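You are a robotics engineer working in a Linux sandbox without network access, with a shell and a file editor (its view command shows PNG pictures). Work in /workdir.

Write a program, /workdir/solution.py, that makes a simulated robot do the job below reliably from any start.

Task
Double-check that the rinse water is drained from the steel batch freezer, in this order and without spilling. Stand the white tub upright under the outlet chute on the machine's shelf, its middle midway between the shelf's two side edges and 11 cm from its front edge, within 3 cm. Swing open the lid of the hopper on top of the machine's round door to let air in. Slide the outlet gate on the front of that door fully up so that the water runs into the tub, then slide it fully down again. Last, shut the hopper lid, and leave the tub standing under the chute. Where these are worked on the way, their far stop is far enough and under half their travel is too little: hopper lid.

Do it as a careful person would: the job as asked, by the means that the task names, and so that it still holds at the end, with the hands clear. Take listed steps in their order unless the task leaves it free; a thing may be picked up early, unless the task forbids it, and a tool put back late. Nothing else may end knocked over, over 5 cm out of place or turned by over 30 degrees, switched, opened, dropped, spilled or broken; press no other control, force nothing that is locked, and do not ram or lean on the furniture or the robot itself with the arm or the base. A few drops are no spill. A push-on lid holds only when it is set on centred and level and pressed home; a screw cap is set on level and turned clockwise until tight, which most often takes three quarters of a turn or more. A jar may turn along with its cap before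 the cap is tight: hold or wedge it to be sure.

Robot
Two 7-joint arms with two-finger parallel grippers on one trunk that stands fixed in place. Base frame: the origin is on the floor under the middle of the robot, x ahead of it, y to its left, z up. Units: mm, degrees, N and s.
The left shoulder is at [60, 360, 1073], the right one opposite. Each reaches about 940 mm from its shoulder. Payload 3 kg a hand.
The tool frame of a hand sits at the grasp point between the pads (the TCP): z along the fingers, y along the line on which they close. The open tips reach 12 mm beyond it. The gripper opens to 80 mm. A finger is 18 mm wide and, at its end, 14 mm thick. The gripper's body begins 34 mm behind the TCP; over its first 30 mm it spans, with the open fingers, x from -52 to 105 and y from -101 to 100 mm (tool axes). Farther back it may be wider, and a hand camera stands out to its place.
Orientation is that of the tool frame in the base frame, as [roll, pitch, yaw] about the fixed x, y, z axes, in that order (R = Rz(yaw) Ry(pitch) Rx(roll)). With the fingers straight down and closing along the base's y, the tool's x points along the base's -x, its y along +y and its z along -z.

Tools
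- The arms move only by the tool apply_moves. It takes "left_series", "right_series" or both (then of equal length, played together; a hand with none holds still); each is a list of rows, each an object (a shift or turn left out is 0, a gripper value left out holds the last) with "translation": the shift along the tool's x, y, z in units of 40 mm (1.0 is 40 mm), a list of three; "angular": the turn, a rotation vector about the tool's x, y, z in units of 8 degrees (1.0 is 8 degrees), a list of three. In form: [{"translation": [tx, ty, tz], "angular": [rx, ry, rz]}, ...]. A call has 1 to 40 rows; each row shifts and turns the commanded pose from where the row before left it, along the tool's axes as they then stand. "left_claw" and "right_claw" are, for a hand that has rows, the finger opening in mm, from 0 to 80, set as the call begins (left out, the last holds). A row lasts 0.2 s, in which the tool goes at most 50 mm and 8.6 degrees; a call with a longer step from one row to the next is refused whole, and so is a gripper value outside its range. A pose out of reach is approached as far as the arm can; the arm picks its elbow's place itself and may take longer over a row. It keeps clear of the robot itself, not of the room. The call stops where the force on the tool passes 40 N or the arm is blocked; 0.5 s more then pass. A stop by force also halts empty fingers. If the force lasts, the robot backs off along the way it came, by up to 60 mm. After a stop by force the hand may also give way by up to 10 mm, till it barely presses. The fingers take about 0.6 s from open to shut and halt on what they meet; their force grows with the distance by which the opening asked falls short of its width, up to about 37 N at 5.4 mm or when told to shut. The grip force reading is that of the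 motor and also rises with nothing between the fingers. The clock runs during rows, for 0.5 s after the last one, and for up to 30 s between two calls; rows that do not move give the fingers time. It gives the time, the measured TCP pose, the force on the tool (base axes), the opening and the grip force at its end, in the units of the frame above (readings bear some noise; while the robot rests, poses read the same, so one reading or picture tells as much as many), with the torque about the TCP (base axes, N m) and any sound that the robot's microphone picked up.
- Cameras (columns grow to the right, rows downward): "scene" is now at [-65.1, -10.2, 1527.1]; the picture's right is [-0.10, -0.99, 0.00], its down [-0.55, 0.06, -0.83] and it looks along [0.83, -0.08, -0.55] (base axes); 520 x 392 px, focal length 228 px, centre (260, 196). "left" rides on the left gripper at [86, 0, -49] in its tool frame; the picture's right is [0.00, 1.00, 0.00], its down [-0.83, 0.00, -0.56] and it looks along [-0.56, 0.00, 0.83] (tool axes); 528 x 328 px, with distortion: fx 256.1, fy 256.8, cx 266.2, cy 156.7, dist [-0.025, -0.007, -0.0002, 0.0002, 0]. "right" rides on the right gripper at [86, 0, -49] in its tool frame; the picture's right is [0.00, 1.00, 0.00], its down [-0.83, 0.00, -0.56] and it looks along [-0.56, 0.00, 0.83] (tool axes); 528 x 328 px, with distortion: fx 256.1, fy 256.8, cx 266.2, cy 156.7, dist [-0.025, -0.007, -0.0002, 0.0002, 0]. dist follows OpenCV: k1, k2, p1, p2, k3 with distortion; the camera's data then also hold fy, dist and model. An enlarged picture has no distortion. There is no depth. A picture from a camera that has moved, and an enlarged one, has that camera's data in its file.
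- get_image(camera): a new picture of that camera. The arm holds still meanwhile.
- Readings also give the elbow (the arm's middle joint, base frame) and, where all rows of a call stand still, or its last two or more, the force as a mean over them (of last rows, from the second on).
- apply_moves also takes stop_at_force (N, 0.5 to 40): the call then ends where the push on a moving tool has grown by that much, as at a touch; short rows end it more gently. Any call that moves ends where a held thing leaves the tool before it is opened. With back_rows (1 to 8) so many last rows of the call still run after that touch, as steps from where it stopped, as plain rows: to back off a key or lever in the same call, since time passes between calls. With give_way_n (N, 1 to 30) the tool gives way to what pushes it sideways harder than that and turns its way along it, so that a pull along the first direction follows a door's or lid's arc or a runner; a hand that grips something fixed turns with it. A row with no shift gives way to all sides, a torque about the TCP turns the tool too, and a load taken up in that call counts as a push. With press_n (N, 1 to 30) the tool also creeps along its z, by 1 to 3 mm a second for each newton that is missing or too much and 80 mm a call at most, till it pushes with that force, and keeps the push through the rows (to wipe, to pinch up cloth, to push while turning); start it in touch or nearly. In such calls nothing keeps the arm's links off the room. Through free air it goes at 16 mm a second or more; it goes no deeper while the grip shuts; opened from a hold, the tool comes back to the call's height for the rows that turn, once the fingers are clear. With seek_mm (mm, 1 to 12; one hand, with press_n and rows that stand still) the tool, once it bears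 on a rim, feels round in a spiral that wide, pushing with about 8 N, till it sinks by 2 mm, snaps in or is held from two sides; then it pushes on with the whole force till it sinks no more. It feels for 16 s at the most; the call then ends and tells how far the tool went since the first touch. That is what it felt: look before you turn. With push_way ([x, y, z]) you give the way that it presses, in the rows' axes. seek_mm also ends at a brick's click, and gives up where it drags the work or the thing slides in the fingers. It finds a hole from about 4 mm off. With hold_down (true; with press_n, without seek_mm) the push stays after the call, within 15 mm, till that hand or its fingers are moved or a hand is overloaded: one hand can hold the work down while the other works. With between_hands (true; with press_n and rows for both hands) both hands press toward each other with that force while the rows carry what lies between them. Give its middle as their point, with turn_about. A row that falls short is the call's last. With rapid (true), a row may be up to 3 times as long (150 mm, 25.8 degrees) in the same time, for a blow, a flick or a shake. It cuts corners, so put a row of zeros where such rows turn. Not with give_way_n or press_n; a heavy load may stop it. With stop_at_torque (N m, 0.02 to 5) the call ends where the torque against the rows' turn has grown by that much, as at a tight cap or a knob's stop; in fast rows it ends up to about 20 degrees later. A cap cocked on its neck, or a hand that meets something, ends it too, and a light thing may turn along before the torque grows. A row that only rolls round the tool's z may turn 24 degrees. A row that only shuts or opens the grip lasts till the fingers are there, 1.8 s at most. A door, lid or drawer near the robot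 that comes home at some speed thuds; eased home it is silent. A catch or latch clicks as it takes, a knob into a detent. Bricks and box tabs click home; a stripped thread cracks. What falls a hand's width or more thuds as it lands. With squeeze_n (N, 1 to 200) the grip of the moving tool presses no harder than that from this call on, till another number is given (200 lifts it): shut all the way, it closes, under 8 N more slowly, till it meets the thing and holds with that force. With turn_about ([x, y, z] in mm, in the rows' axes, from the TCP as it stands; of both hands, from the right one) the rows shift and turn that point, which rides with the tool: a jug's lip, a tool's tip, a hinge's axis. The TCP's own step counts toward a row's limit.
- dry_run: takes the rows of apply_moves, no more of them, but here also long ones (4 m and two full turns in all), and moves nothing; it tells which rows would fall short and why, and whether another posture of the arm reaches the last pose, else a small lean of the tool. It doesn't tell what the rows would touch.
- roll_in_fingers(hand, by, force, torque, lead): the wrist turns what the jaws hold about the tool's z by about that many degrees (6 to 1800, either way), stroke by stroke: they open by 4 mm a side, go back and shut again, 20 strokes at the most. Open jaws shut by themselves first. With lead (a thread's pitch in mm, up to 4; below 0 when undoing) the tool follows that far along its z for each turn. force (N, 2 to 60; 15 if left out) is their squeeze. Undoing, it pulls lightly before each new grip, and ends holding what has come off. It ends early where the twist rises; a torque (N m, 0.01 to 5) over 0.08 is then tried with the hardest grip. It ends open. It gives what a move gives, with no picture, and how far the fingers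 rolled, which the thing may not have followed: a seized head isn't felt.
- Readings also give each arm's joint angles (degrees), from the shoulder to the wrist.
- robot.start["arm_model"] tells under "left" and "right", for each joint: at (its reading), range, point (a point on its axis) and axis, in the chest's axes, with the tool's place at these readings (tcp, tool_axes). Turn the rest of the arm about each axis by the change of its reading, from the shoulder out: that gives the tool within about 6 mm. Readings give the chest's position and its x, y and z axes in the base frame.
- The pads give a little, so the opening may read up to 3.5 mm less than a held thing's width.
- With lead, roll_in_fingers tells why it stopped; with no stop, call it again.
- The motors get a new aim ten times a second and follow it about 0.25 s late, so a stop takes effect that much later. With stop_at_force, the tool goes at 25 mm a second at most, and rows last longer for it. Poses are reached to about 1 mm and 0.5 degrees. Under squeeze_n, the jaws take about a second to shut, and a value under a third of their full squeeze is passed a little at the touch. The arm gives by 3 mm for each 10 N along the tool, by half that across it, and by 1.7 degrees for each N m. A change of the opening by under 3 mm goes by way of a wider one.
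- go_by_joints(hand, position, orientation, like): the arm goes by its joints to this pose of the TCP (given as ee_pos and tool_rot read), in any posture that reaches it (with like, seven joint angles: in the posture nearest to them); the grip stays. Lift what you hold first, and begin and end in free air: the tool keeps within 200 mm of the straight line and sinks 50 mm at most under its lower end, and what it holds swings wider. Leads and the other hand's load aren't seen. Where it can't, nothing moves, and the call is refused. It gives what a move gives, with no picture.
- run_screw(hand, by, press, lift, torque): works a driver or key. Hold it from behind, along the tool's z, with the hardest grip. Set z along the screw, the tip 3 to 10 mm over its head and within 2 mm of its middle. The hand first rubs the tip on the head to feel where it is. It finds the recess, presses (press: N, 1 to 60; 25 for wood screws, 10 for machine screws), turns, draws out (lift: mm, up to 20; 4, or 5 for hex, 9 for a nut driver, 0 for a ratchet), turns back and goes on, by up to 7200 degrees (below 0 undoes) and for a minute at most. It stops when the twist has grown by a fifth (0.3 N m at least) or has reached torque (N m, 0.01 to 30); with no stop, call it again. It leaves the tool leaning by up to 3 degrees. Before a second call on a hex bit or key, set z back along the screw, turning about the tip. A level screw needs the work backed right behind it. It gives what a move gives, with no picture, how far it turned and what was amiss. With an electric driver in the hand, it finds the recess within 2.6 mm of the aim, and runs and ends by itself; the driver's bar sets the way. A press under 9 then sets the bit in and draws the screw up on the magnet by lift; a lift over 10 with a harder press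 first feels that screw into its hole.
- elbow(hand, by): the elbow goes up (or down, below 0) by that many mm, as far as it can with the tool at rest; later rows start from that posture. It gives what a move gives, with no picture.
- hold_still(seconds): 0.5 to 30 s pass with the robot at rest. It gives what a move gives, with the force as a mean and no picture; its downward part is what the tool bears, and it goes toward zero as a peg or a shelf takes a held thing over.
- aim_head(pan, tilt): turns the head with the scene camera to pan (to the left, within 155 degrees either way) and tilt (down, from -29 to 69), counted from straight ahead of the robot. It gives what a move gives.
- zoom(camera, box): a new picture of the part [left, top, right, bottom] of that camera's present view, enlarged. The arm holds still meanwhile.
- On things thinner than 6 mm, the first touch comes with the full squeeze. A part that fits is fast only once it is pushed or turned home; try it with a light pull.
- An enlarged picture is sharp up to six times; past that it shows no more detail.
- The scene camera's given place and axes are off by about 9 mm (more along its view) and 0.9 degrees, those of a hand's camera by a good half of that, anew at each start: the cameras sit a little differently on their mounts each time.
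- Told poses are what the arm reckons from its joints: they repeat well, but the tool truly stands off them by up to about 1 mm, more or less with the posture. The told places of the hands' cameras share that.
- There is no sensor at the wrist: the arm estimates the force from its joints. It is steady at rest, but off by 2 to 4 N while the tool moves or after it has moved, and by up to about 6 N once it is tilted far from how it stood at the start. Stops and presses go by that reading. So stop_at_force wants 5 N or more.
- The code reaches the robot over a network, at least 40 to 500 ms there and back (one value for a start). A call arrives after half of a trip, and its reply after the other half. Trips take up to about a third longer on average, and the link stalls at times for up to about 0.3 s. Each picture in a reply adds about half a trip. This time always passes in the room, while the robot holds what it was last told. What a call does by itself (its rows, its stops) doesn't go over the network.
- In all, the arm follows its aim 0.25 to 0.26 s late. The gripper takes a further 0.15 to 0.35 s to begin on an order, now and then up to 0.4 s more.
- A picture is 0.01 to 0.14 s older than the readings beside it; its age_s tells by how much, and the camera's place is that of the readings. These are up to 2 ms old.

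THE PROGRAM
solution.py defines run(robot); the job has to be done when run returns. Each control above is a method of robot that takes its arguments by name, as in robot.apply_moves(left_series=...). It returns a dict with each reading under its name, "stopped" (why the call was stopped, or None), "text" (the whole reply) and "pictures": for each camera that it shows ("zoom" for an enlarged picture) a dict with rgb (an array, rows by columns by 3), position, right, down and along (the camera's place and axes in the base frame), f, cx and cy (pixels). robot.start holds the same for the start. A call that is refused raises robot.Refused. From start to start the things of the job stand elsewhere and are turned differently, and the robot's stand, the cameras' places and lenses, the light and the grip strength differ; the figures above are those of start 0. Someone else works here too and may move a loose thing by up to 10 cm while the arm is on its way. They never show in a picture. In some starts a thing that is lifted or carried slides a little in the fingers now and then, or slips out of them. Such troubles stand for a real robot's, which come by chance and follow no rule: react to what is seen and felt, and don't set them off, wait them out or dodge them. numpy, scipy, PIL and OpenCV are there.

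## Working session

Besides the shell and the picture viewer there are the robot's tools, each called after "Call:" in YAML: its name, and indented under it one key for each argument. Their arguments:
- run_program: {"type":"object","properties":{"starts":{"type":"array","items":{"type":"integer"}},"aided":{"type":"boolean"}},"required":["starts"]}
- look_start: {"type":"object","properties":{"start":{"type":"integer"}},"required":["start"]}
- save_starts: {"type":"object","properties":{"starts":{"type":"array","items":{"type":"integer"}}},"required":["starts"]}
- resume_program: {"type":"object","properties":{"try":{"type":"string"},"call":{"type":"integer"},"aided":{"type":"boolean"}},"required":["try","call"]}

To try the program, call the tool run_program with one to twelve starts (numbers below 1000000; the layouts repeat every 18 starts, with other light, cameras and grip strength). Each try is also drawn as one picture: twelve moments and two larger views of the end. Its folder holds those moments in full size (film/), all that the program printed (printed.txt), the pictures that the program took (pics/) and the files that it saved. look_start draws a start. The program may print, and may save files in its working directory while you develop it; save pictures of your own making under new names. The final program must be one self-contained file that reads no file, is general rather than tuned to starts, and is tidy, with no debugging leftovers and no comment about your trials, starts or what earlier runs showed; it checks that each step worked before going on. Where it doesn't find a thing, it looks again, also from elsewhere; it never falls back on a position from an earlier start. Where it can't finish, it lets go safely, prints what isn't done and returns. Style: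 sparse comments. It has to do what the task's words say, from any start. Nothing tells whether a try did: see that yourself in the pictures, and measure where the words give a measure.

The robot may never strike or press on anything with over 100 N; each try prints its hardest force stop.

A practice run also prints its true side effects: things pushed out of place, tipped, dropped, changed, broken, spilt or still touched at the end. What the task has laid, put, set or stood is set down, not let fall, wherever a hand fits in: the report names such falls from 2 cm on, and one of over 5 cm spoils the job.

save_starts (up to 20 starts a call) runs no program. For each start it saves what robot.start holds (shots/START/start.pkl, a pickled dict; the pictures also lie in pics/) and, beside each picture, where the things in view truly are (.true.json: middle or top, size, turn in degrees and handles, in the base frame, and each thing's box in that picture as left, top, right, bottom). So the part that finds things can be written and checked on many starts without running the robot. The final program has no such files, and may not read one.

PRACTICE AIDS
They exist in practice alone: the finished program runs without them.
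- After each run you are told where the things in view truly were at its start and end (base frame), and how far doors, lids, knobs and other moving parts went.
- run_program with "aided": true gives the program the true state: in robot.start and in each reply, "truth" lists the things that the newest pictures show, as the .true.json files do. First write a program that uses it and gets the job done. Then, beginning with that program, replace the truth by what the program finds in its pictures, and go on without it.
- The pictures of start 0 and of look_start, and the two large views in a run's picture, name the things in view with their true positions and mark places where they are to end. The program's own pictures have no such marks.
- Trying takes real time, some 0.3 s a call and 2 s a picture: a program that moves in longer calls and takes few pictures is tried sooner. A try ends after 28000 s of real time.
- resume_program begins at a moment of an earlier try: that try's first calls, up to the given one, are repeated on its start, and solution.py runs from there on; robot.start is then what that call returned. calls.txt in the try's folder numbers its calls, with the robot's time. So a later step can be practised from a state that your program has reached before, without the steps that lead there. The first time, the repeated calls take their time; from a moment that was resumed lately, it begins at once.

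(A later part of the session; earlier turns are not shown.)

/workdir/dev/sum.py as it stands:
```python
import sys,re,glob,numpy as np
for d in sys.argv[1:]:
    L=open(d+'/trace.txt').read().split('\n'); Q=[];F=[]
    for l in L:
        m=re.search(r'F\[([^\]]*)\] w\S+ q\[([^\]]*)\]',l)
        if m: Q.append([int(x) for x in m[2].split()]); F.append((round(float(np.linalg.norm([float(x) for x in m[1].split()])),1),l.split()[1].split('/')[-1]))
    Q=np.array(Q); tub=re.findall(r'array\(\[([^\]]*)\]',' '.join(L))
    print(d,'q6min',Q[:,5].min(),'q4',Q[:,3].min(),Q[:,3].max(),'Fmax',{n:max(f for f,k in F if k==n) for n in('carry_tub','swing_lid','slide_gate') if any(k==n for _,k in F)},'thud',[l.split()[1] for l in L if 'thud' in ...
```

Call:
run_program:
  starts: [7,13,3]
  aided: true

```text
start 7: the program ran to its end; ended at 210 s after 112 calls; force stops 0; side effects: none; picture: runs/014_start7/film.png
truly, at the start (base frame, mm): short white ice cream tub middle [651.0, -59.0, 638.0], turned 116.0 degrees; hopper lid middle [677.0, -56.0, 1340.0], turned to -0.0 degrees (shut 0.0, open 102.0); outlet gate middle [670.0, -63.0, 1074.0], slid to -0.0 (shut 0.0, open 62.0); cold key middle [597.0, 173.0, 1300.0], slid to -0.0 (shut 0.0, open 2.0); faster key middle [597.0, 173.0, 1319.0], slid to -0.0 (shut 0.0, open 2.0); green start key middle [597.0, 173.0, 1282.0], slid to -0.0 (shut 0.0, open 2.0); slower key middle [611.0, 159.0, 1319.0], slid to -0.0 (shut 0.0, open 2.0); blue pack of wipes middle [694.0, 266.0, 1439.0], turned -35.0 degrees; upper left door latch middle [643.0, 83.0, 1229.0], turned to -0.0 degrees (shut 0.0, open 110.0); upper right door latch middle [815.0, -89.0, 1229.0], turned to 0.0 degrees (shut 0.0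, open 110.0); model ice cream cone middle [720.0, 139.0, 1450.0], turned -45.0 degrees; barrel door middle [728.0, -12.0, 1098.0], turned to 0.0 degrees (shut 0.0, open 100.0)
truly, at the end (base frame, mm): short white ice cream tub middle [593.0, -137.0, 638.0], turned 111.0 degrees; batch freezer shelf top [624.0, -108.0, 530.0], turned -45.0 degrees; hopper lid middle [676.0, -58.0, 1340.0], turned to -0.0 degrees (shut 0.0, open 102.0); outlet gate middle [669.0, -65.0, 1074.0], slid to -0.0 (shut 0.0, open 62.0); blue pack of wipes middle [694.0, 266.0, 1439.0], turned -35.0 degrees; upper left door latch middle [643.0, 83.0, 1229.0], turned to -0.0 degrees (shut 0.0, open 110.0); upper right door latch middle [815.0, -89.0, 1229.0], turned to 0.0 degrees (shut 0.0, open 110.0); model ice cream cone middle [720.0, 139.0, 1450.0], turned -45.0 degrees; barrel door middle [726.0, -14.0, 1098.0], turned to 0.8 degrees (shut 0.0, open 100.0)
truly, parts that move: hopper lid turns from 0 (shut) to 102 (open) degrees: -0 at the start, -0 to 102 on the way, -0 at the end; outlet gate slides from 0 (shut) to 62 (open) mm: -0 at the start, -0 to 62 on the way, -0 at the end; cold key slides from 0 (shut) to 2 (open) mm: -0 at the start, -0 to -0 on the way, -0 at the end; faster key slides from 0 (shut) to 2 (open) mm: -0 at the start, -0 to -0 on the way, -0 at the end; green start key slides from 0 (shut) to 2 (open) mm: -0 at the start, -0 to -0 on the way, -0 at the end; slower key slides from 0 (shut) to 2 (open) mm: -0 at the start, -0 to -0 on the way, -0 at the end; upper left door latch turns from 0 (shut) to 110 (open) degrees: -0 at the start, -0 to -0 on the way, -0 at the end; upper right door latch turns from 0 (shut) to 110 (open) degrees: 0 at the start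, 0 to 0 on the way, 0 at the end
place_tub/carry_tub    SHORT []
place_tub/carry_tub    SHORT []
place_tub/carry_tub    SHORT []
Done: the water is drained into the tub; gate and lid are shut.
err [ 0.6 -1.6  1.6] 0.15 1.1

start 13: the program ran to its end; ended at 279 s after 150 calls; force stops 0; side effects: none; picture: runs/014_start13/film.png
truly, at the start (base frame, mm): short white ice cream tub middle [608.0, -4.0, 638.0], turned -83.0 degrees; batch freezer shelf top [589.0, -73.0, 530.0], turned -45.0 degrees; hopper lid middle [641.0, -20.0, 1340.0], turned to -0.0 degrees (shut 0.0, open 102.0); outlet gate middle [635.0, -27.0, 1074.0], slid to -0.0 (shut 0.0, open 62.0); cold key middle [562.0, 209.0, 1300.0], slid to -0.0 (shut 0.0, open 2.0); faster key middle [562.0, 209.0, 1319.0], slid to -0.0 (shut 0.0, open 2.0); green start key middle [562.0, 209.0, 1282.0], slid to -0.0 (shut 0.0, open 2.0); temperature key middle [576.0, 195.0, 1300.0], slid to -0.0 (shut 0.0, open 2.0); slower key middle [576.0, 195.0, 1319.0], slid to -0.0 (shut 0.0, open 2.0); red stop key middle [576.0, 195.0, 1282.0], slid to -0.0 (shut 0.0, open 2.0); blue pack of wipes middle [667.0, 309.0, 1439.0], turned -35.0 degrees; upper left door latch middle [608.0, 118.0, 1229.0], turned to -0.0 degrees (shut 0.0, open 110.0); model ice cream cone middle [692.0, 182.0, 1450.0], turned -45.0 degrees; upper right door latch middle [780.0, -54.0, 1229.0], turned to 0.0 degrees (shut 0.0, open 110.0); grey gelato pan middle [861.0, 369.0, 1453.0], turned -45.0 degrees; lower left door latch middle [608.0, 118.0, 985.0], turned to -0.0 degrees (shut 0.0, open 110.0)
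truly, at the end (base frame, mm): short white ice cream tub middle [553.0, -108.0, 638.0], turned -75.0 degrees; batch freezer shelf top [589.0, -73.0, 530.0], turned -45.0 degrees; hopper lid middle [641.0, -22.0, 1340.0], turned to -0.0 degrees (shut 0.0, open 102.0); outlet gate middle [634.0, -29.0, 1074.0], slid to -0.0 (shut 0.0, open 62.0); faster key middle [562.0, 209.0, 1319.0], slid to -0.0 (shut 0.0, open 2.0); green start key middle [562.0, 209.0, 1282.0], slid to -0.0 (shut 0.0, open 2.0); blue pack of wipes middle [667.0, 309.0, 1439.0], turned -35.0 degrees; upper left door latch middle [608.0, 118.0, 1229.0], turned to -0.0 degrees (shut 0.0, open 110.0); model ice cream cone middle [692.0, 182.0, 1450.0], turned -45.0 degrees; upper right door latch middle [780.0, -54.0, 1229.0], turned to 0.0 degrees (shut 0.0, open 110.0); grey gelato pan middle [861.0, 369.0, 1453.0], turned -45.0 degrees; lower left door latch middle [608.0, 118.0, 985.0], turned to -0.0 degrees (shut 0.0, open 110.0); grey gelato pan middle [861.0, 369.0, 1466.0], turned -45.0 degrees
truly, parts that move: hopper lid turns from 0 (shut) to 102 (open) degrees: -0 at the start, -0 to 102 on the way, -0 at the end; outlet gate slides from 0 (shut) to 62 (open) mm: -0 at the start, -0 to 62 on the way, -0 at the end; cold key slides from 0 (shut) to 2 (open) mm: -0 at the start, -0 to -0 on the way, -0 at the end; faster key slides from 0 (shut) to 2 (open) mm: -0 at the start, -0 to -0 on the way, -0 at the end; green start key slides from 0 (shut) to 2 (open) mm: -0 at the start, -0 to -0 on the way, -0 at the end; temperature key slides from 0 (shut) to 2 (open) mm: -0 at the start, -0 to -0 on the way, -0 at the end; slower key slides from 0 (shut) to 2 (open) mm: -0 at the start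, -0 to -0 on the way, -0 at the end; red stop key slides from 0 (shut) to 2 (open) mm: -0 at the start, -0 to -0 on the way, -0 at the end
place_tub/carry_tub    SHORT []
place_tub/carry_tub    SHORT []
place_tub/carry_tub    SHORT []
place_tub/carry_tub    SHORT []
place_tub/carry_tub    SHORT []
Done: the water is drained into the tub; gate and lid are shut.
err [0.6 0.4 0.8] 0.07 1.1

start 3: the program ran to its end; ended at 193 s after 114 calls; force stops 0; side effects: none; picture: runs/014_start3/film.png
truly, at the start (base frame, mm): short white ice cream tub middle [682.0, -30.0, 638.0], turned -20.0 degrees; batch freezer shelf top [695.0, -108.0, 530.0], turned -45.0 degrees; hopper lid middle [748.0, -56.0, 1340.0], turned to -0.0 degrees (shut 0.0, open 102.0); outlet gate middle [741.0, -63.0, 1074.0], slid to -0.0 (shut 0.0, open 62.0); blue pack of wipes middle [783.0, 207.0, 1439.0], turned -35.0 degrees; upper left door latch middle [714.0, 83.0, 1229.0], turned to -0.0 degrees (shut 0.0, open 110.0)
truly, at the end (base frame, mm): short white ice cream tub middle [668.0, -139.0, 638.0], turned -15.0 degrees; batch freezer shelf top [695.0, -108.0, 530.0], turned -45.0 degrees; hopper lid middle [747.0, -57.0, 1340.0], turned to -0.0 degrees (shut 0.0, open 102.0); outlet gate middle [740.0, -64.0, 1074.0], slid to -0.0 (shut 0.0, open 62.0); blue pack of wipes middle [783.0, 207.0, 1439.0], turned -35.0 degrees; upper left door latch middle [714.0, 83.0, 1229.0], turned to -0.0 degrees (shut 0.0, open 110.0)
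truly, parts that move: hopper lid turns from 0 (shut) to 102 (open) degrees: -0 at the start, -0 to 102 on the way, -0 at the end; outlet gate slides from 0 (shut) to 62 (open) mm: -0 at the start, -0 to 62 on the way, -0 at the end; upper left door latch turns from 0 (shut) to 110 (open) degrees: -0 at the start, -0 to -0 on the way, -0 at the end; barrel door turns from 0 (shut) to 100 (open) degrees: 0 at the start, 0 to 0.3 on the way, 0.3 at the end; cold key slides from 0 (shut) to 2 (open) mm: -0 at the start, -0 to -0 on the way, -0 at the end; faster key slides from 0 (shut) to 2 (open) mm: -0 at the start, -0 to -0 on the way, -0 at the end; green start key slides from 0 (shut) to 2 (open) mm: -0 at the start, -0 to -0 on the way, -0 at the end; temperature key slides from 0 (shut) to 2 (open) mm: -0 at the start, -0 to -0 on the way, -0 at the end
Done: the water is drained into the tub; gate and lid are shut.
err [ 1.1  1.1 -0.3] -0.05 1.1
```

```bash
cd /workdir; python3 dev/sum.py runs/014_start*; for s in 7 13; do echo == $s; grep -A1 "place_tub" runs/014_start$s/trace.txt | grep -v "hold_still\|^--" | sed "s/\[('hopper', -0.0), ('outlet', -0.0)//; s/('barrel', /D/; s/array//; s/place_tub//; s/carry_tub/ct/" | cut -c1-170; done
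```

```text
runs/014_start13 q6min -33 q4 78 163 Fmax {'carry_tub': 6.9, 'swing_lid': 6.7, 'slide_gate': 24.1} thud [] grips 3 looks 4 water 3 tub  -0.7, -50. , 108. 
runs/014_start3 q6min -30 q4 28 146 Fmax {'carry_tub': 4.8, 'swing_lid': 11.4, 'slide_gate': 23.8} thud ['shut_lid/swing_lid'] grips 1 looks 2 water 3 tub   2.8, -40.8, 108. 
runs/014_start7 q6min -33 q4 72 161 Fmax {'carry_tub': 4.6, 'swing_lid': 13.6, 'slide_gate': 29.5} thud ['shut_lid/swing_lid'] grips 1 looks 2 water 3 tub  -1.4, -42.3, 108. 
== 7
30.0  r [ -59.  -202.1  601.5] F[1.3 0.  3.1] w80.1 q[ 21 -41  -2 156  18  39 -37]   , D0.0)] [(([-15.6,  53.9, 108. ]), 0)]
32.1 /locate_tub r [ -59.8 -172.8  336.9] F[2.1 1.3 1.2] w80.1 q[ 45   5 -13 154  67   6 -79]   , D0.0)] [(([-15.6,  53.9, 108. ]), 0)]
   pic5 /locate_tub/look right , D0.0)] [(([-15.6,  53.9, 108. ]), 0)]
35.2 /ct r [-153.5 -132.6  300.9] F[1.9 0.5 1.8] w80.1 q[ 69  15 -22 152  46   0 -43]   , D0.0)] [(([-15.6,  53.9, 108. ]), 0)]
43.6 /ct r [-154.6   52.1  245.4] F[2.  0.3 1.2] w80.1 q[ 64  42 -22 115  40  13 -33]   , D0.0)] [(([-15.6,  53.9, 108. ]), 0)]
   pic6 /ct/look right , D0.0)] [(([-15.6,  53.9, 108. ]), 0)]
47.7 /ct r [-138.2   51.9  240.6] F[1.6 0.4 2.6] w80.1 q[ 18  48  28 119  41 -26 -59]   , D0.0)] [(([-15.6,  53.9, 108. ]), 0)]
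50.6 /ct r [-138.1   51.7  207.5] F[ 2.4 -1.   2.4] w80.1 q[ 18  54  28 116  37 -28 -58]   , D0.0)] [(([-15.6,  53.9, 108. ]), 0)]
51.7 /ct r [-129.8   51.9  207.3] F[ 1.9 -1.3  2.1] w80.1 q[ 17  54  28 116  37 -28 -58]   , D0.0)] [(([-15.6,  53.9, 108. ]), 0)]
54.2 /ct/set_claw r [-129.5   51.8  207.3] F[ 2.  -1.   2.4] w4.8 q[ 16  54  28 116  36 -28 -58]   , D0.0)] [(([-23.3,  54.6, 110. ]), 1)]
55.5 /ct r [-129.8   52.3  219.6] F[ 2.5 -0.4 -0.7] w4.8 q[ 17  52  28 117  37 -27 -58]   , D0.0)] [(([-22.6,  55.3, 121. ]), 1)]
59.7 /ct r [-130.   -23.9  221.6] F[2.3 2.2 0.8] w4.8 q[ 27  43   9 136   5 -33 -20]   , D0.0)] [(([-22.6, -21. , 124. ]), 2)]
   SHORT []
61.8 /ct r [-113.   -39.9  226.2] F[2.3 0.8 0.1] w4.8 q[ 21  41  12 138   4 -32 -23]   , D0.0)] [(([ -6.4, -38.7, 128. ]), 1)]
   SHORT []
62.9 /ct r [-113.1  -40.6  221. ] F[2.8 1.6 2.2] w4.8 q[ 24  42   9 138   1 -33 -20]   , D0.0)] [(([ -7.1, -39.4, 122. ]), 1)]
   SHORT []
65.2 /ct/set_claw r [-112.9  -40.1  221.4] F[3.5 1.6 2.9] w80.1 q[ 23  42  10 138   1 -32 -19]   , D0.0)] [(([ -1.4, -42.3, 108. ]), 0)]
66.3 /ct r [-120.8  -39.8  221.1] F[3.7 1.3 2.4] w80.1 q[ 27  41   7 138   0 -33 -16]   , D0.0)] [(([ -1.4, -42.3, 108. ]), 0)]
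67.7 /ct r [-120.8  -40.   241.8] F[ 1.8 -1.   1.3] w80.1 q[ 26  38   7 140   0 -31 -16]   , D0.0)] [(([ -1.4, -42.3, 108. ]), 0)]
69.1 /ct r [-160.6  -27.2  259.1] F[0.6 0.1 0.6] w80.1 q[ 52  29 -10 134  12   4 -15]   , D0.0)] [(([ -1.4, -42.3, 108. ]), 0)]
70.3 /ct r [-154.4  -40.5  246.3] F[2.7 1.  2. ] w80.1 q[ 49  30  -8 136  13  -2 -16]   , D0.0)] [(([ -1.4, -42.3, 108. ]), 0)]
71.6 /ct r [-153.9 -132.6  300.9] F[0.5 1.2 1.2] w80.1 q[ 54  13 -14 156  12  -4 -17]   , D0.0)] [(([ -1.4, -42.3, 108. ]), 0)]
73.3 /locate_tub r [ -59.3 -171.5  336.1] F[0.9 0.8 3.1] w80.1 q[-28   8  58 157  46  -1 -64]   , D0.0)] [(([ -1.4, -42.3, 108. ]), 0)]
   pic7 /locate_tub/look right , D0.0)] [(([ -1.4, -42.3, 108. ]), 0)]
77.1  r [ -59.  -203.7  601.1] F[2.1 1.6 0.5] w80.1 q[-23 -50  34 153  55  58 -64]   , D0.0)] [(([ -1.4, -42.3, 108. ]), 0)]
80.2 open_lid/lid_angle r [  -0.2 -153.3  880.4] F[1.8 1.5 2.9] w80.1 q[-24 -39  20 122  64  60 -64]   , D0.0)] [(([ -1.4, -42.3, 108. ]), 0)]
== 13
30.8  r [ -59.6 -198.3  600.6] F[-0.9  3.6 -1.5] w80.2 q[ 23 -45   3 159  19  38 -31]   , D0.0)] [(([-35.4,  62.4, 108. ]), 0)]
33.8 /locate_tub r [ -58.8 -169.2  335.6] F[-1.8  4.5  0.8] w80.2 q[ 52   4 -12 155  74   2 -78]   , D0.0)] [(([-35.4,  62.4, 108. ]), 0)]
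   pic5 /locate_tub/look right , D0.0)] [(([-35.4,  62.4, 108. ]), 0)]
37.8 /ct r [-153.1 -128.3  301.1] F[-0.1  2.4  0.7] w80.2 q[ 82  16 -28 152  46  -1 -35]   , D0.0)] [(([-35.4,  62.4, 108. ]), 0)]
47.3 /ct r [-154.1   64.7  246.5] F[-0.9  1.2  1.1] w80.2 q[ 73  44 -26 113  41  15 -29]   , D0.0)] [(([-35.4,  62.4, 108. ]), 0)]
   pic6 /ct/look right , D0.0)] [(([-35.4,  62.4, 108. ]), 0)]
51.0 /ct r [-147.9   64.   242.7] F[-0.9  0.9 -1.4] w80.2 q[ 32  47  21 117  44 -26 -52]   , D0.0)] [(([-35.4,  62.4, 108. ]), 0)]
53.1 /ct r [-148.1   64.4  207.9] F[-0.1  1.2 -0.7] w80.2 q[ 31  53  22 114  40 -28 -50]   , D0.0)] [(([-35.4,  62.4, 108. ]), 0)]
54.3 /ct r [-139.9   63.8  208.1] F[-2.1  1.  -1.2] w80.2 q[ 30  53  22 115  39 -28 -50]   , D0.0)] [(([-35.4,  62.4, 108. ]), 0)]
56.8 /ct/set_claw r [-139.7   63.9  207.9] F[-2.4  2.1 -0.5] w3.8 q[ 29  53  22 115  39 -28 -50]   , D0.0)] [(([-33.9,  70.9, 109. ]), 1)]
58.2 /ct r [-140.1   64.7  219.8] F[-1.8  2.3 -3.9] w3.8 q[ 30  51  22 116  40 -27 -50]   , D0.0)] [(([-34.6,  71.6, 121. ]), 1)]
62.3 /ct r [-139.9  -13.7  220.9] F[-1.8  3.1 -1.5] w3.8 q[ 51  43  -8 135  -1 -33   1]   , D0.0)] [(([-34.6,  -6.2, 122. ]), 1)]
   SHORT []
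63.5 /ct r [-135.2  -17.5  222.2] F[-1.6  3.8 -2.7] w3.0 q[ 46  42  -3 136   3 -33  -5]   , D0.0)] [(([-29.7, -12.6, 122. ]), 2)]
   SHORT []
64.6 /ct r [-135.1  -16.9  217.7] F[-2.   3.4 -2. ] w3.0 q[ 47  43  -4 135   2 -33  -4]   , D0.0)] [(([-29. , -11.9, 118. ]), 2)]
   SHORT []
67.4 /ct/set_claw r [-134.6  -17.   217.4] F[-1.   1.7 -0.3] w80.2 q[ 46  43  -4 135   2 -33  -4]   , D0.0)] [(([-25.5, -21. , 108. ]), 0)]
68.5 /ct r [-142.3  -17.5  217.3] F[-0.   1.3 -1.9] w80.2 q[ 48  43  -4 135   3 -33  -4]   , D0.0)] [(([-25.5, -21. , 108. ]), 0)]
70.1 /ct r [-142.7  -17.4  241.7] F[-1.8  2.6  0.8] w80.2 q[ 48  39  -4 138   3 -31  -4]   , D0.0)] [(([-25.5, -21. , 108. ]), 0)]
71.6 /ct r [-182.7   15.6  254.8] F[-1.9  1.3 -0.2] w80.2 q[ 63  34 -14 126   9   8  -3]   , D0.0)] [(([-25.5, -21. , 108. ]), 0)]
73.0 /ct r [-153.5  -17.   246. ] F[-2.   3.3  0.3] w80.2 q[ 56  32 -10 132   9   0  -7]   , D0.0)] [(([-25.5, -21. , 108. ]), 0)]
74.5 /ct r [-153.2 -130.2  300. ] F[-2.5  1.3  0.1] w80.2 q[ 68  13 -21 156   8  -4  -6]   , D0.0)] [(([-25.5, -21. , 108. ]), 0)]
76.5 /locate_tub r [ -58.9 -169.3  334.5] F[-1.9  2.5 -0.4] w80.2 q[-39   8  62 163 -13  -6 -10]   , D0.0)] [(([-25.5, -21. , 108. ]), 0)]
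   pic7 /locate_tub/look right , D0.0)] [(([-25.5, -21. , 108. ]), 0)]
80.3 /ct r [-153.4 -130.4  300.3] F[-0.6  1.1  0.5] w80.2 q[ 68  13 -21 156   9  -4  -7]   , D0.0)] [(([-25.5, -21. , 108. ]), 0)]
86.1 /ct r [-154.2  -18.1  245.6] F[-1.6  1.1 -0.3] w80.2 q[ 56  32 -10 133   9   0  -7]   , D0.0)] [(([-25.5, -21. , 108. ]), 0)]
   pic8 /ct/look right , D0.0)] [(([-25.5, -21. , 108. ]), 0)]
89.4 /ct r [-139.6  -18.2  242.1] F[-2.3  2.2 -2.2] w80.2 q[ 43  39   0 138   7 -32 -10]   , D0.0)] [(([-25.5, -21. , 108. ]), 0)]
91.2 /ct r [-140.4  -17.8  224.9] F[-0.5  2.5 -0.8] w80.2 q[ 48  42  -5 136   2 -33  -3]   , D0.0)] [(([-25.5, -21. , 108. ]), 0)]
   SHORT []
92.3 /ct r [-131.9  -17.5  224.8] F[-0.   3.4 -0.9] w80.2 q[ 46  42  -4 136   0 -33  -3]   , D0.0)] [(([-25.5, -21. , 108. ]), 0)]
95.0 /ct/set_claw r [-132.2  -17.5  224.8] F[ 1.1  3.5 -1. ] w2.7 q[ 46  42  -4 136   0 -33  -3]   , D0.0)] [(([-26.2, -20.3, 108. ]), 1)]
96.4 /ct r [-132.7  -17.3  236.8] F[-3.2  2.9 -4. ] w2.7 q[ 46  40  -4 137   0 -32  -4]   , D0.0)] [(([-34.6, -18.9, 113. ]), 4)]
97.5 /ct r [-132.4  -22.9  236.5] F[-2.3  4.5 -4.7] w2.7 q[ 46  40  -5 138   0 -32  -4]   , D0.0)] [(([-34.6, -24.6, 113. ]), 4)]
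98.9 /ct r [-125.2  -29.4  238.3] F[ 0.7  2.7 -2.1] w2.7 q[ 43  39  -2 139   2 -33  -7]   , D0.0)] [(([-28.3, -32.4, 114. ]), 4)]
   SHORT []
100.3 /ct r [-124.9  -28.4  228.9] F[-0.8  3.3 -2.1] w2.3 q[ 44  40  -3 138   0 -33  -5]   , D0.0)] [(([-22.6, -30.9, 109. ]), 1)]
102.9 /ct/set_claw r [-125.   -28.3  228.7] F[-0.1  3.  -1. ] w80.2 q[ 44  40  -3 138   0 -33  -5]   , D0.0)] [(([-24.7, -31.7, 108. ]), 0)]
104.8 /ct r [-132.6  -29.3  228.6] F[-1.   2.7 -0.8] w80.2 q[ 47  40  -5 138  -1 -33  -2]   , D0.0)] [(([-24.7, -31.7, 108. ]), 0)]
106.6 /ct r [-133.6  -29.   242.1] F[-1.9  3.9 -1.3] w80.2 q[ 47  38  -6 140  -1 -32  -2]   , D0.0)] [(([-24.7, -31.7, 108. ]), 0)]
108.2 /ct r [-173.3   -7.7  266.4] F[0.6 1.6 2.4] w80.2 q[ 60  30 -13 131   5   6  -1]   , D0.0)] [(([-24.7, -31.7, 108. ]), 0)]
109.5 /ct r [-154.4  -29.   245.6] F[-0.5  1.3  0.6] w80.2 q[ 56  31 -10 135   5   0  -3]   , D0.0)] [(([-24.7, -31.7, 108. ]), 0)]
110.9 /ct r [-154.3 -129.8  300.3] F[-0.8  2.4  1.1] w80.2 q[ 68  13 -22 156   3  -3  -2]   , D0.0)] [(([-24.7, -31.7, 108. ]), 0)]
112.8 /locate_tub r [ -59.8 -169.9  335.7] F[-2.3  2.8 -0.2] w80.2 q[-39   8  62 163 -18  -5  -6]   , D0.0)] [(([-24.7, -31.7, 108. ]), 0)]
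   pic9 /locate_tub/look right , D0.0)] [(([-24.7, -31.7, 108. ]), 0)]
116.6 /ct r [-152.5 -130.3  300.6] F[-0.9  2.3  0. ] w80.2 q[ 70  13 -24 156   4  -3  -3]   , D0.0)] [(([-24.7, -31.7, 108. ]), 0)]
121.9 /ct r [-154.7  -31.7  245.9] F[-1.2  2.2  0.4] w80.2 q[ 57  31 -11 135   5  -1  -3]   , D0.0)] [(([-24.7, -31.7, 108. ]), 0)]
   pic10 /ct/look right , D0.0)] [(([-24.7, -31.7, 108. ]), 0)]
125.1 /ct r [-139.3  -31.9  241.5] F[-0.8  3.   0.9] w80.2 q[ 51  32  -8 137   4  -9  -5]   , D0.0)] [(([-24.7, -31.7, 108. ]), 0)]
127.4 /ct r [-138.7  -31.4  202.9] F[-1.6  1.9 -0.3] w80.2 q[ 50  39  -6 134   4 -13  -4]   , D0.0)] [(([-24.7, -31.7, 108. ]), 0)]
128.5 /ct r [-130.3  -31.3  203.1] F[-1.1  2.3  0. ] w80.2 q[ 48  39  -6 134   4 -13  -5]   , D0.0)] [(([-24.7, -31.7, 108. ]), 0)]
130.9 /ct/set_claw r [-130.5  -31.2  203. ] F[-2.2  1.8  0. ] w2.7 q[ 47  39  -5 134   3 -13  -5]   , D0.0)] [(([-25.5, -32.4, 109. ]), 1)]
132.4 /ct r [-130.7  -31.3  215.3] F[-2.9  3.  -3.1] w2.7 q[ 48  37  -6 135   4 -12  -5]   , D0.0)] [(([-25.5, -32.4, 122. ]), 1)]
133.3 /ct r [-130.7  -31.2  215.3] F[-3.   3.3 -2.5] w2.7 q[ 48  37  -6 135   4 -12  -5]   , D0.0)] [(([-25.5, -32.4, 122. ]), 1)]
135.4 /ct r [-107.2  -49.3  214.9] F[-1.3  1.1 -2.8] w2.7 q[ 44  36  -4 138   1 -14  -6]   , D0.0)] [(([ -1.4, -50.7, 122. ]), 1)]
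136.8 /ct r [-107.3  -49.3  203.6] F[ 0.6  1.6 -2.2] w2.7 q[ 44  38  -4 137   1 -15  -6]   , D0.0)] [(([ -1.4, -50.7, 111. ]), 1)]
139.1 /ct/set_claw r [-106.8  -49.3  202.9] F[0.3 1.3 0.8] w79.8 q[ 44  38  -5 137   1 -15  -6]   , D0.0)] [(([ -0.7, -50. , 108. ]), 0)]
140.3 /ct r [-114.7  -49.6  203.3] F[-0.4  3.   0.1] w79.8 q[ 45  38  -5 137   2 -15  -6]   , D0.0)] [(([ -0.7, -50. , 108. ]), 0)]
141.8 /ct r [-114.2  -49.3  241.3] F[-0.4  1.2  0. ] w79.8 q[ 46  31  -6 140   2 -11  -6]   , D0.0)] [(([ -0.7, -50. , 108. ]), 0)]
143.1 /ct r [-154.9  -49.3  245.6] F[-1.2  2.3  0.3] w79.8 q[ 56  30 -11 139   6  -3  -3]   , D0.0)] [(([ -0.7, -50. , 108. ]), 0)]
144.5 /ct r [-154.4 -129.9  300.5] F[-1.2  1.5 -1. ] w79.8 q[ 68  13 -22 156   5  -4  -3]   , D0.0)] [(([ -0.7, -50. , 108. ]), 0)]
146.5 /locate_tub r [ -59.8 -169.5  335.5] F[-0.9  0.2 -0.7] w79.8 q[-40   8  62 163 -17  -5  -7]   , D0.0)] [(([ -0.7, -50. , 108. ]), 0)]
   pic11 /locate_tub/look right , D0.0)] [(([ -0.7, -50. , 108. ]), 0)]
151.0  r [ -58.5 -200.7  601. ] F[-2.1  2.1 -1. ] w79.8 q[-113   57  140  158  -39   45   11]   , D0.0)] [(([ -0.7, -50. , 108. ]), 0)]
153.4 open_lid/lid_angle r [   1.6 -151.5  879.9] F[-0.7  3.1 -1.4] w79.8 q[-103   57  143  129  -36   40    6]   , D0.0)] [(([ -0.7, -50. , 108. ]), 0)]
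```

```bash
cd /workdir; cat src/a_model.py src/d_hand.py
```

```text
"""Drain the batch freezer's rinse water into the white tub.

Places are in the machine's frame unless named otherwise (mm, degrees): the origin is on top of
the shelf, x points to the right as one faces the machine, y into the machine, z up.
"""
from contextlib import suppress

import cv2
import numpy as np
from scipy.ndimage import gaussian_filter1d, map_coordinates
from scipy.optimize import least_squares
from scipy.spatial.transform import Rotation

SHELF_HEIGHT = 530.0
SHELF_FRONT = -160.0
GOAL = np.array([0.0, SHELF_FRONT + 110.0])
TUB_TOLERANCE = 22.0
FREE_AIR = -150.0

FACE, PANEL = 184.8, 181.9
# Labels on the front: colour, y, (left, right, bottom, top), the sides with a clean edge.
LABELS = [
    ("blue", FACE, (-174.0, 214.5, 787.9, 829.8), "rbt"),
    ("blue", PANEL, (-234.5, -181.7, 739.1, 824.4), "lrbt"),
    ("red", FACE, (-308.2, -177.5, 336.0, 444.7), "lrbt"),
    ("white", PANEL, (-239.6, -176.5, 733.9, 830.7), "lrbt"),
    ("white", FACE, (-284.9, -207.6, 585.0, 640.9), "lrt"),
    ("white", FACE, (-296.0, -197.5, 447.0, 585.0), "lr"),
]

TUB_HEIGHT, TUB_RIM, TUB_TOP, TUB_FOOT = 215.0, 111.0, 107.2, 96.0
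OVER_RIM = TUB_HEIGHT + 26
CHUTE_FRONT, CHUTE_CLEARANCE = -25.0, 130.0
HINGE = np.array([0.0, 143.0, 810.0])
LID_STOP, LID_STAYS_OPEN = 102.0, 85.0
LID_MIDDLE, LID_HALF = 68.0, 62.0
TAB_RADIUS, TAB_END, TAB_WIDTH = 145.0, 153.0, 32.0
LOOP_MIDDLE = np.array([0.0, -1.0, 700.0])
LOOP_HALF = np.array([60.0, 25.0])
BAR = 9.0
GATE_TRAVEL = 62.0


class Trouble(Exception):
    pass


def turn(axis, degrees):
    return Rotation.from_euler(axis, degrees, degrees=True).as_matrix()


def pose(rotation, position):
    result = np.eye(4)
    result[:3, :3], result[:3, 3] = rotation, position
    return result


def apply(frame, points):
    return np.asarray(points, float) @ frame[:3, :3].T + frame[:3, 3]


def machine_frame(place):
    return pose(turn("z", place[3]), place[:3])


def small_motion(values):
    return pose(Rotation.from_rotvec(values[3:], degrees=True).as_matrix(), values[:3])




def facing(position, pitch, lean=0.0, yaw=0.0):
    """A hand that points into the machine and down by `pitch`, with its camera beneath."""
    level = np.column_stack([(0, 0, -1), (-1, 0, 0), (0, 1, 0)])
    return pose(turn("z", yaw) @ turn("y", lean) @ turn("x", -pitch) @ level, position)


def shifted(start, shift):
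    return pose(start[:3, :3], start[:3, 3] + shift)


def behind(start, distance):
    return shifted(start, -distance * start[:3, 2])


def swing(first, last):
    return Rotation.from_matrix(first[:3, :3].T @ last[:3, :3]).as_rotvec(degrees=True)


def between(first, last, step):
    angles, shift = swing(first, last), last[:3, 3] - first[:3, 3]
    count = int(max(np.linalg.norm(shift) / step, np.linalg.norm(angles) / min(7, step))) + 1
    return [shifted(first @ small_motion(np.r_[0, 0, 0, angles * share]), shift * share)
            for share in np.arange(1, count + 1) / count]


class Hand:
    """One arm, commanded and read in the machine's frame."""

    def __init__(self, robot, sight, side):
        self.robot, self.sight, self.side = robot, sight, side
        self.reply = robot.start
        self.home = self.commanded = self.measured()
        self.lens = np.linalg.inv(self.home) @ Picture(side, robot.start["pictures"][side]).told

    def reading(self, name):
        return self.reply[f"{self.side}_{name}"]

    def measured(self):
        return pose(turn("xyz", self.reading("tool_rot")), self.reading("ee_pos"))

    @property
    def position(self):
        return apply(np.linalg.inv(self.sight.frame), self.reading("ee_pos"))

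    @property
    def aim(self):
        return np.linalg.inv(self.sight.frame) @ self.commanded

    @property
    def shoulder(self):
        start = self.robot.start
        point = np.add(start["chest position"], start["arm_model"][self.side]["point"][0])
        return apply(np.linalg.inv(self.sight.frame), point)

    def rows(self, poses):
        return [{"translation": (apply(np.linalg.inv(last), this[:3, 3]) / 40).tolist(),
                 "angular": (swing(last, this) / 8).tolist()}
                for last, this in zip([self.aim] + poses, poses)]

    def reaches(self, poses):
        reply = self.robot.dry_run(**{f"{self.side}_series": self.rows(poses)})
        return f"{self.side} hand would fall short" not in reply

    def follow(self, poses, claw=None, **options):
        """Go through the poses; False if something stopped the hand."""
        if claw is not None:
            options[f"{self.side}_claw"] = claw
        for first in range(0, len(poses), 40):
            part = poses[first:first + 40]
            self.reply = self.robot.apply_moves(**{f"{self.side}_series": self.rows(part)}, **options)
            if self.reply["stopped"]:
                self.commanded = self.measured()
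                return False
            self.commanded = self.sight.frame @ part[-1]
        return True

    def move(self, target, step=40, **options):
        return self.follow(between(self.aim, target, step), **options)

    def shift(self, shift, step, **options):
        return self.move(shifted(self.aim, shift), step, **options)

    def travel(self, *targets, **options):
        """Go through free air, making up for what a move falls short by."""
        for target in targets:
            for _ in range(2):
                if not self.move(target, **options):
                    raise Trouble(f"the {self.side} arm met something ({self.reply['stopped']})")
                if (np.linalg.norm(self.position - target[:3, 3]) < 4
                        and np.linalg.norm(swing(self.measured(), self.commanded)) < 2):
                    break
                self.commanded = self.measured()

    def set_claw(self, width, **options):
        self.follow([self.aim] * 5, claw=width, **options)
        return self.reading("width")

    def look(self):
        self.robot.hold_still(seconds=0.5)
        return Picture(self.side, self.robot.get_image(camera=self.side)["pictures"][self.side])

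    def looking(self, eye, target, roll):
        """The hand's pose that puts its camera at `eye`, looking at `target`."""
        along = np.subtract(target, eye) / np.linalg.norm(np.subtract(target, eye))
        right = np.cross((0, 0, 1), along) / np.linalg.norm(along[:2])
        axes = np.column_stack([right, np.cross(along, right), along]) @ turn("z", roll)
        return pose(axes, eye) @ np.linalg.inv(self.lens)

    def way_home(self):
        """A pose well before the machine's face, then the pose in which the hand began."""
        home = np.linalg.inv(self.sight.frame) @ self.home
        return shifted(home, [0, min(0, FREE_AIR - home[1, 3]), 0]), home
```

```bash
cd /workdir; cat src/e_job.py
```

```text
# Where the hand's camera looks at the labels from: eye, target, roll.
SURVEY = [((140, -230, 860), (-40, 183, 700), -45), ((-60, -200, 920), (-80, 183, 700), 0),
          ((-260, -180, 760), (-60, 183, 700), 45), ((-80, -230, 600), (-100, 183, 620), 0)]
BEFORE_LID = facing([0, -150, 880], 30)
BEFORE_GATE = facing([0, -130, 760], 25)
MIDWAY = facing([-60, -200, 600], 60)
BEFORE_TUB = facing([-60, -170, 335], 70)


def tab_pose(angle, yaw):
    """The pose that pinches the side edges of the lid's tab."""
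    tab = HINGE + turn("x", -angle) @ [0, -TAB_RADIUS, 0]
    return behind(facing(tab, 35 * max(0, 1 - angle / 100), yaw=yaw), 4)


def way_to_rim(centre, side, pitch):
    """Poses that lead past the chute to the tub's left (-1) or right (1) rim."""
    rim = side * centre[0] + TUB_TOP
    grasp = max(rim, CHUTE_CLEARANCE) if centre[1] > CHUTE_FRONT else rim
    wide = max(grasp + 10, CHUTE_CLEARANCE + 25)
    height = np.interp(pitch, [55, 75], [TUB_HEIGHT - 8, TUB_HEIGHT - 14])
    stages = [(wide, -130, 300, 75), (wide, centre[1], OVER_RIM + 4, 75),
              (grasp + 8, centre[1], OVER_RIM, pitch), (grasp + 8, centre[1], height, pitch),
              (grasp, centre[1], height, pitch)]
    return [facing([side * x, y, z], tilt, 5 * side) for x, y, z, tilt in stages]


class Job:
    def __init__(self, robot):
        self.robot = robot
        self.sight = Sight()
        self.hands = [Hand(robot, self.sight, side) for side in ("left", "right")]
        self.hand = self.busy = self.scene = self.lid_plan = None
        self.drained = False

    def bring(self, hand):
        """Have this hand before the machine and the other one out of its way."""
        if self.busy is not hand:
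            self.park()
            self.busy = hand
            hand.travel(hand.way_home()[0])
        return hand

    def park(self):
        if self.busy:
            self.busy.travel(*self.busy.way_home())
            self.busy = None

    def let_go(self):
        hand = self.busy
        if hand:
            hand.set_claw(min(80, hand.reading("width") + 20))
            hand.travel(behind(hand.aim, 50), step=5, stop_at_force=15)
            hand.travel(shifted(hand.aim, [0, min(0, FREE_AIR - hand.position[1]), 0]), stop_at_force=15)

    def look_from_head(self, pan, tilt):
        self.robot.aim_head(pan=float(pan), tilt=float(tilt))
        self.robot.hold_still(seconds=0.5)
        return Picture("scene", self.robot.get_image(camera="scene")["pictures"]["scene"])

    def zoom(self, point, half):
        middle = self.sight.project(self.scene, np.array(point, float))[0]
        box = np.r_[np.maximum(middle - half, 0), np.minimum(middle + half, self.scene.size)]
        reply = self.robot.zoom(camera="scene", box=[int(edge) for edge in box])
        return Picture("scene", reply["pictures"]["zoom"])

    def find_machine(self):
        sight = self.sight
        picture = Picture("scene", self.robot.start["pictures"]["scene"])
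        pans = [0, 40, -40]
        while not sight.search(picture):
            if not pans:
                raise Trouble("the machine is not in sight")
            picture = self.look_from_head(pans.pop(), 32)
        x, y, z = apply(sight.frame, [0, 100, 480]) - picture.told[:3, 3]
        self.scene = self.look_from_head(*np.degrees(np.arctan2([y, -z], [x, np.hypot(x, y)])))
        sight.place = sight.search_near(self.scene, sight.place)[1]
        sight.fit([self.scene])

    def measure_machine(self):
        sight = self.sight
        hand = self.hand = self.bring(min(self.hands, key=lambda hand: abs(hand.shoulder[0])))
        pictures = [self.scene]
        for shift in ([0, 0, 0], [40, -30, -40]):
            for eye, target, roll in SURVEY:
                view = hand.looking(np.add(eye, shift), target, roll)
                if hand.reaches([view]):
                    hand.travel(view, claw=80)
                    pictures.append(hand.look())
                    if len(pictures) == 2:
                        sight.place = sight.search_near(pictures[-1], sight.place)[1]
                        sight.fit(pictures)
            if sight.fit(pictures) and sight.spread < 2:
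                return
        raise Trouble("the machine's labels are not seen clearly")

    def locate_tub(self):
        for shift in ([0, 0, 0], [110, 0, 30], [-70, -20, 60]):
            self.hand.travel(shifted(BEFORE_TUB, shift))
            centre = self.sight.find_tub(self.hand.look())
            if centre is not None:
                return centre
        raise Trouble("no upright tub is seen on the shelf")

    def carry_tub(self, centre, sure):
        """One attempt to carry the tub to its goal by the rim."""
        hand = self.hand
        side = 1 if centre[0] > 0 else -1
        pitch = 55 if centre[1] > CHUTE_FRONT else 70
        front, beside, *descent = way_to_rim(centre, side, pitch)
        hand.travel(front)
        if hand.move(beside, stop_at_force=10) and (sure or self.sight.tub_is_at(hand.look(), centre)):
            if (all(hand.move(stage, 5, stop_at_force=7) for stage in descent)
                    and 0.8 < hand.set_claw(0, squeeze_n=200) < 14):
                end = way_to_rim(GOAL, side, pitch)[-1]
                lifted = shifted(hand.aim, [0, 0, 12])
                ahead = shifted(lifted, [0, min(0, CHUTE_FRONT - centre[1]), 0])
                for stage in (lifted, ahead, shifted(end, [0, 0, 12]), end):
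                    if not hand.move(stage, 5, stop_at_force=12):
                        break
            hand.set_claw(80)
            hand.shift([8 * side, 0, 0], 5)
            hand.shift([0, 0, max(0, OVER_RIM - hand.position[2])], 10)
        front, beside = way_to_rim(hand.position[:2] - [side * TUB_TOP, 0], side, pitch)[:2]
        hand.travel(beside, step=15)
        hand.travel(front)

    def place_tub(self, tolerance=12):
        self.bring(self.hand).travel(MIDWAY, claw=80)
        centre, attempts = self.locate_tub(), 0
        unmoved = False
        while np.linalg.norm(centre - GOAL) > min(tolerance + 2 * attempts, TUB_TOLERANCE):
            if attempts == 8:
                raise Trouble("the tub could not be brought under the chute")
            self.carry_tub(centre, unmoved)
            before, centre = centre, self.locate_tub()
            unmoved = np.linalg.norm(centre - before) < 4
            attempts += 1
        self.hand.travel(MIDWAY)

    def check_tub(self):
        """Look from the head that the tub is still at its goal; in doubt, see to it by hand."""
        centre = self.sight.find_tub(self.zoom([*GOAL, 120], 70), GOAL, 120)
        if centre is None or np.linalg.norm(centre - GOAL) > TUB_TOLERANCE - 5:
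            self.place_tub(TUB_TOLERANCE)

    def lid_angle(self):
        self.bring(self.hand).travel(BEFORE_LID, claw=80)
        return self.sight.lid_angle(self.hand.look())

    def plan_lid(self):
        """The hand and its yaw that get the lid farthest open, and how far."""
        other = next(hand for hand in self.hands if hand is not self.hand)
        for angle in np.arange(LID_STOP + 2, LID_STAYS_OPEN, -4):
            for hand, yaw in ((self.hand, 0), (self.hand, 10), (other, 12)):
                if hand is other:
                    self.park()
                yaw *= np.sign(hand.shoulder[0])
                way = [hand.way_home()[0], behind(tab_pose(0, yaw), 120)]
                if hand.reaches(way + [tab_pose(part, yaw) for part in np.linspace(0, angle, 9)]):
                    return hand, yaw, angle - 1
        raise Trouble("the lid is out of reach")

    def swing_lid(self, start, end):
        """One attempt to swing the lid by its tab, easing it into its end."""
        hand, yaw, _ = self.lid_plan
        outside = behind(tab_pose(0, yaw), 120)
        self.bring(hand).travel(outside, behind(tab_pose(start, yaw), 60), claw=48)
        if (hand.move(tab_pose(start, yaw), 5, stop_at_force=8)
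                and abs(hand.set_claw(0, squeeze_n=10) - TAB_WIDTH) < 6):
            arc = end + (start - end) * np.linspace(1, 0, 41)[1:] ** 1.6
            hand.follow([tab_pose(angle, yaw) for angle in arc])
        hand.set_claw(48)
        hand.travel(behind(hand.aim, 60), step=15)
        hand.travel(outside)

    def open_lid(self):
        angle = self.lid_angle()
        self.lid_plan = self.plan_lid()
        top = self.lid_plan[2]
        for _ in range(4):
            self.swing_lid(angle and min(angle + 2, top), top)
            angle = self.lid_angle()
            if angle > top - 6:
                return
        if angle < LID_STAYS_OPEN:
            raise Trouble("the lid does not stay open")

    def shut_lid(self):
        for attempt in range(5):
            angle = self.lid_angle()
            if angle == 0:
                return
            if attempt < 4:
                self.swing_lid(min(angle + 3, self.lid_plan[2], LID_STOP), -0.7)
        raise Trouble("the lid is still open")

    def gate_height(self):
        for shift in ([0, 0, 0], [40, -20, 50], [-40, -20, -30]):
            self.bring(self.hand).travel(shifted(BEFORE_GATE, shift), claw=80)
            height = self.sight.gate_height(self.hand.look())
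            if height is not None:
                return height if height > 5 else 0.0
        raise Trouble("the gate's handle is not seen")

    def slide_gate(self, way, end, rest):
        """Slide the held gate up (1) or down (-1) and ease it home; True if it met its stop."""
        hand = self.hand
        hand.shift([0, 0, way * max(0, way * (end - hand.position[2]) - 3)], 5)
        remaining, push = [], 0
        while len(remaining) < 25 and push < 32 and hand.reading("width") > BAR / 2:
            hand.shift([0, 0, 2 * way], 0.7)
            remaining.append(way * (end - hand.position[2]))
            push = way * (rest - hand.reading("force")[2])
            if push > 17 and len(remaining) > 1 and remaining[-2] - remaining[-1] < 0.6 > remaining[-1] - 4:
                break
        hand.shift([0, 0, -way * 0.5 * max(0, push - 8)], 3)
        return push > 17 and remaining[-1] < 5

    def wait_for_water(self):
        """Wait until nothing stirs any more between the chute and the tub."""
        self.robot.hold_still(seconds=10)
        calm, last = 0, None
        for _ in range(20):
            now = self.zoom([*GOAL / 2, 240], 30).layers["white"]
            if last is not None:
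                change = np.abs(now - last * np.median(now / (last + 1)))
                calm = calm + 1 if (change > 20 + 6 * np.median(change)).mean() < 3e-4 else 0
            if calm == 2:
                return
            last = now
            self.robot.hold_still(seconds=3)
        print("The water did not come to rest in time.")

    def work_gate(self, height):
        """One attempt at raising the gate, draining and lowering it; True if it is felt shut."""
        hand = self.hand
        side = 1 if hand.side == "right" else -1
        bar = facing(LOOP_MIDDLE + [side * LOOP_HALF[0], 0, height], 25)
        hand.travel(BEFORE_GATE, behind(bar, 60), claw=30)
        hand.move(bar, 5, stop_at_force=8)
        rest, shut = hand.reading("force")[2], False
        if abs(hand.set_claw(0, squeeze_n=200) - BAR) < 4:
            bottom = hand.position[2] - height
            if not self.drained and self.slide_gate(1, bottom + GATE_TRAVEL, rest):
                self.wait_for_water()
                self.drained = True
            shut = hand.reading("width") > BAR / 2 and self.slide_gate(-1, bottom, rest)
        hand.set_claw(30)
        hand.travel(behind(hand.aim, 60), step=15)
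        return shut

    def drain(self):
        height = self.gate_height()
        for _ in range(4):
            if height == 0 and not self.drained:
                self.check_tub()
            shut = self.work_gate(height)
            height = self.gate_height()
            if self.drained and shut and height == 0:
                return
        if not self.drained or height > 0:
            raise Trouble("the gate is not shut" if height else "the gate would not go fully up")

    def finish(self):
        self.park()
        self.check_tub()
        self.park()


def run(robot):
    job = Job(robot)
    steps = [("find the machine", job.find_machine),
             ("measure its place", job.measure_machine),
             ("stand the tub under the chute", job.place_tub),
             ("open the hopper lid", job.open_lid),
             ("slide the gate up, drain the water, slide the gate down", job.drain),
             ("shut the hopper lid", job.shut_lid),
             ("leave the tub under the chute, with the hands clear", job.finish)]
    for number, (_, step) in enumerate(steps):
        try:
            step()
        except (Trouble, robot.Refused) as cause:
            with suppress(Trouble, robot.Refused):
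                job.let_go()
            print(f"Stopped: {cause}. Not done:", "; ".join(name for name, _ in steps[number:]))
            return
    print("Done: the water is drained into the tub; gate and lid are shut.")
```

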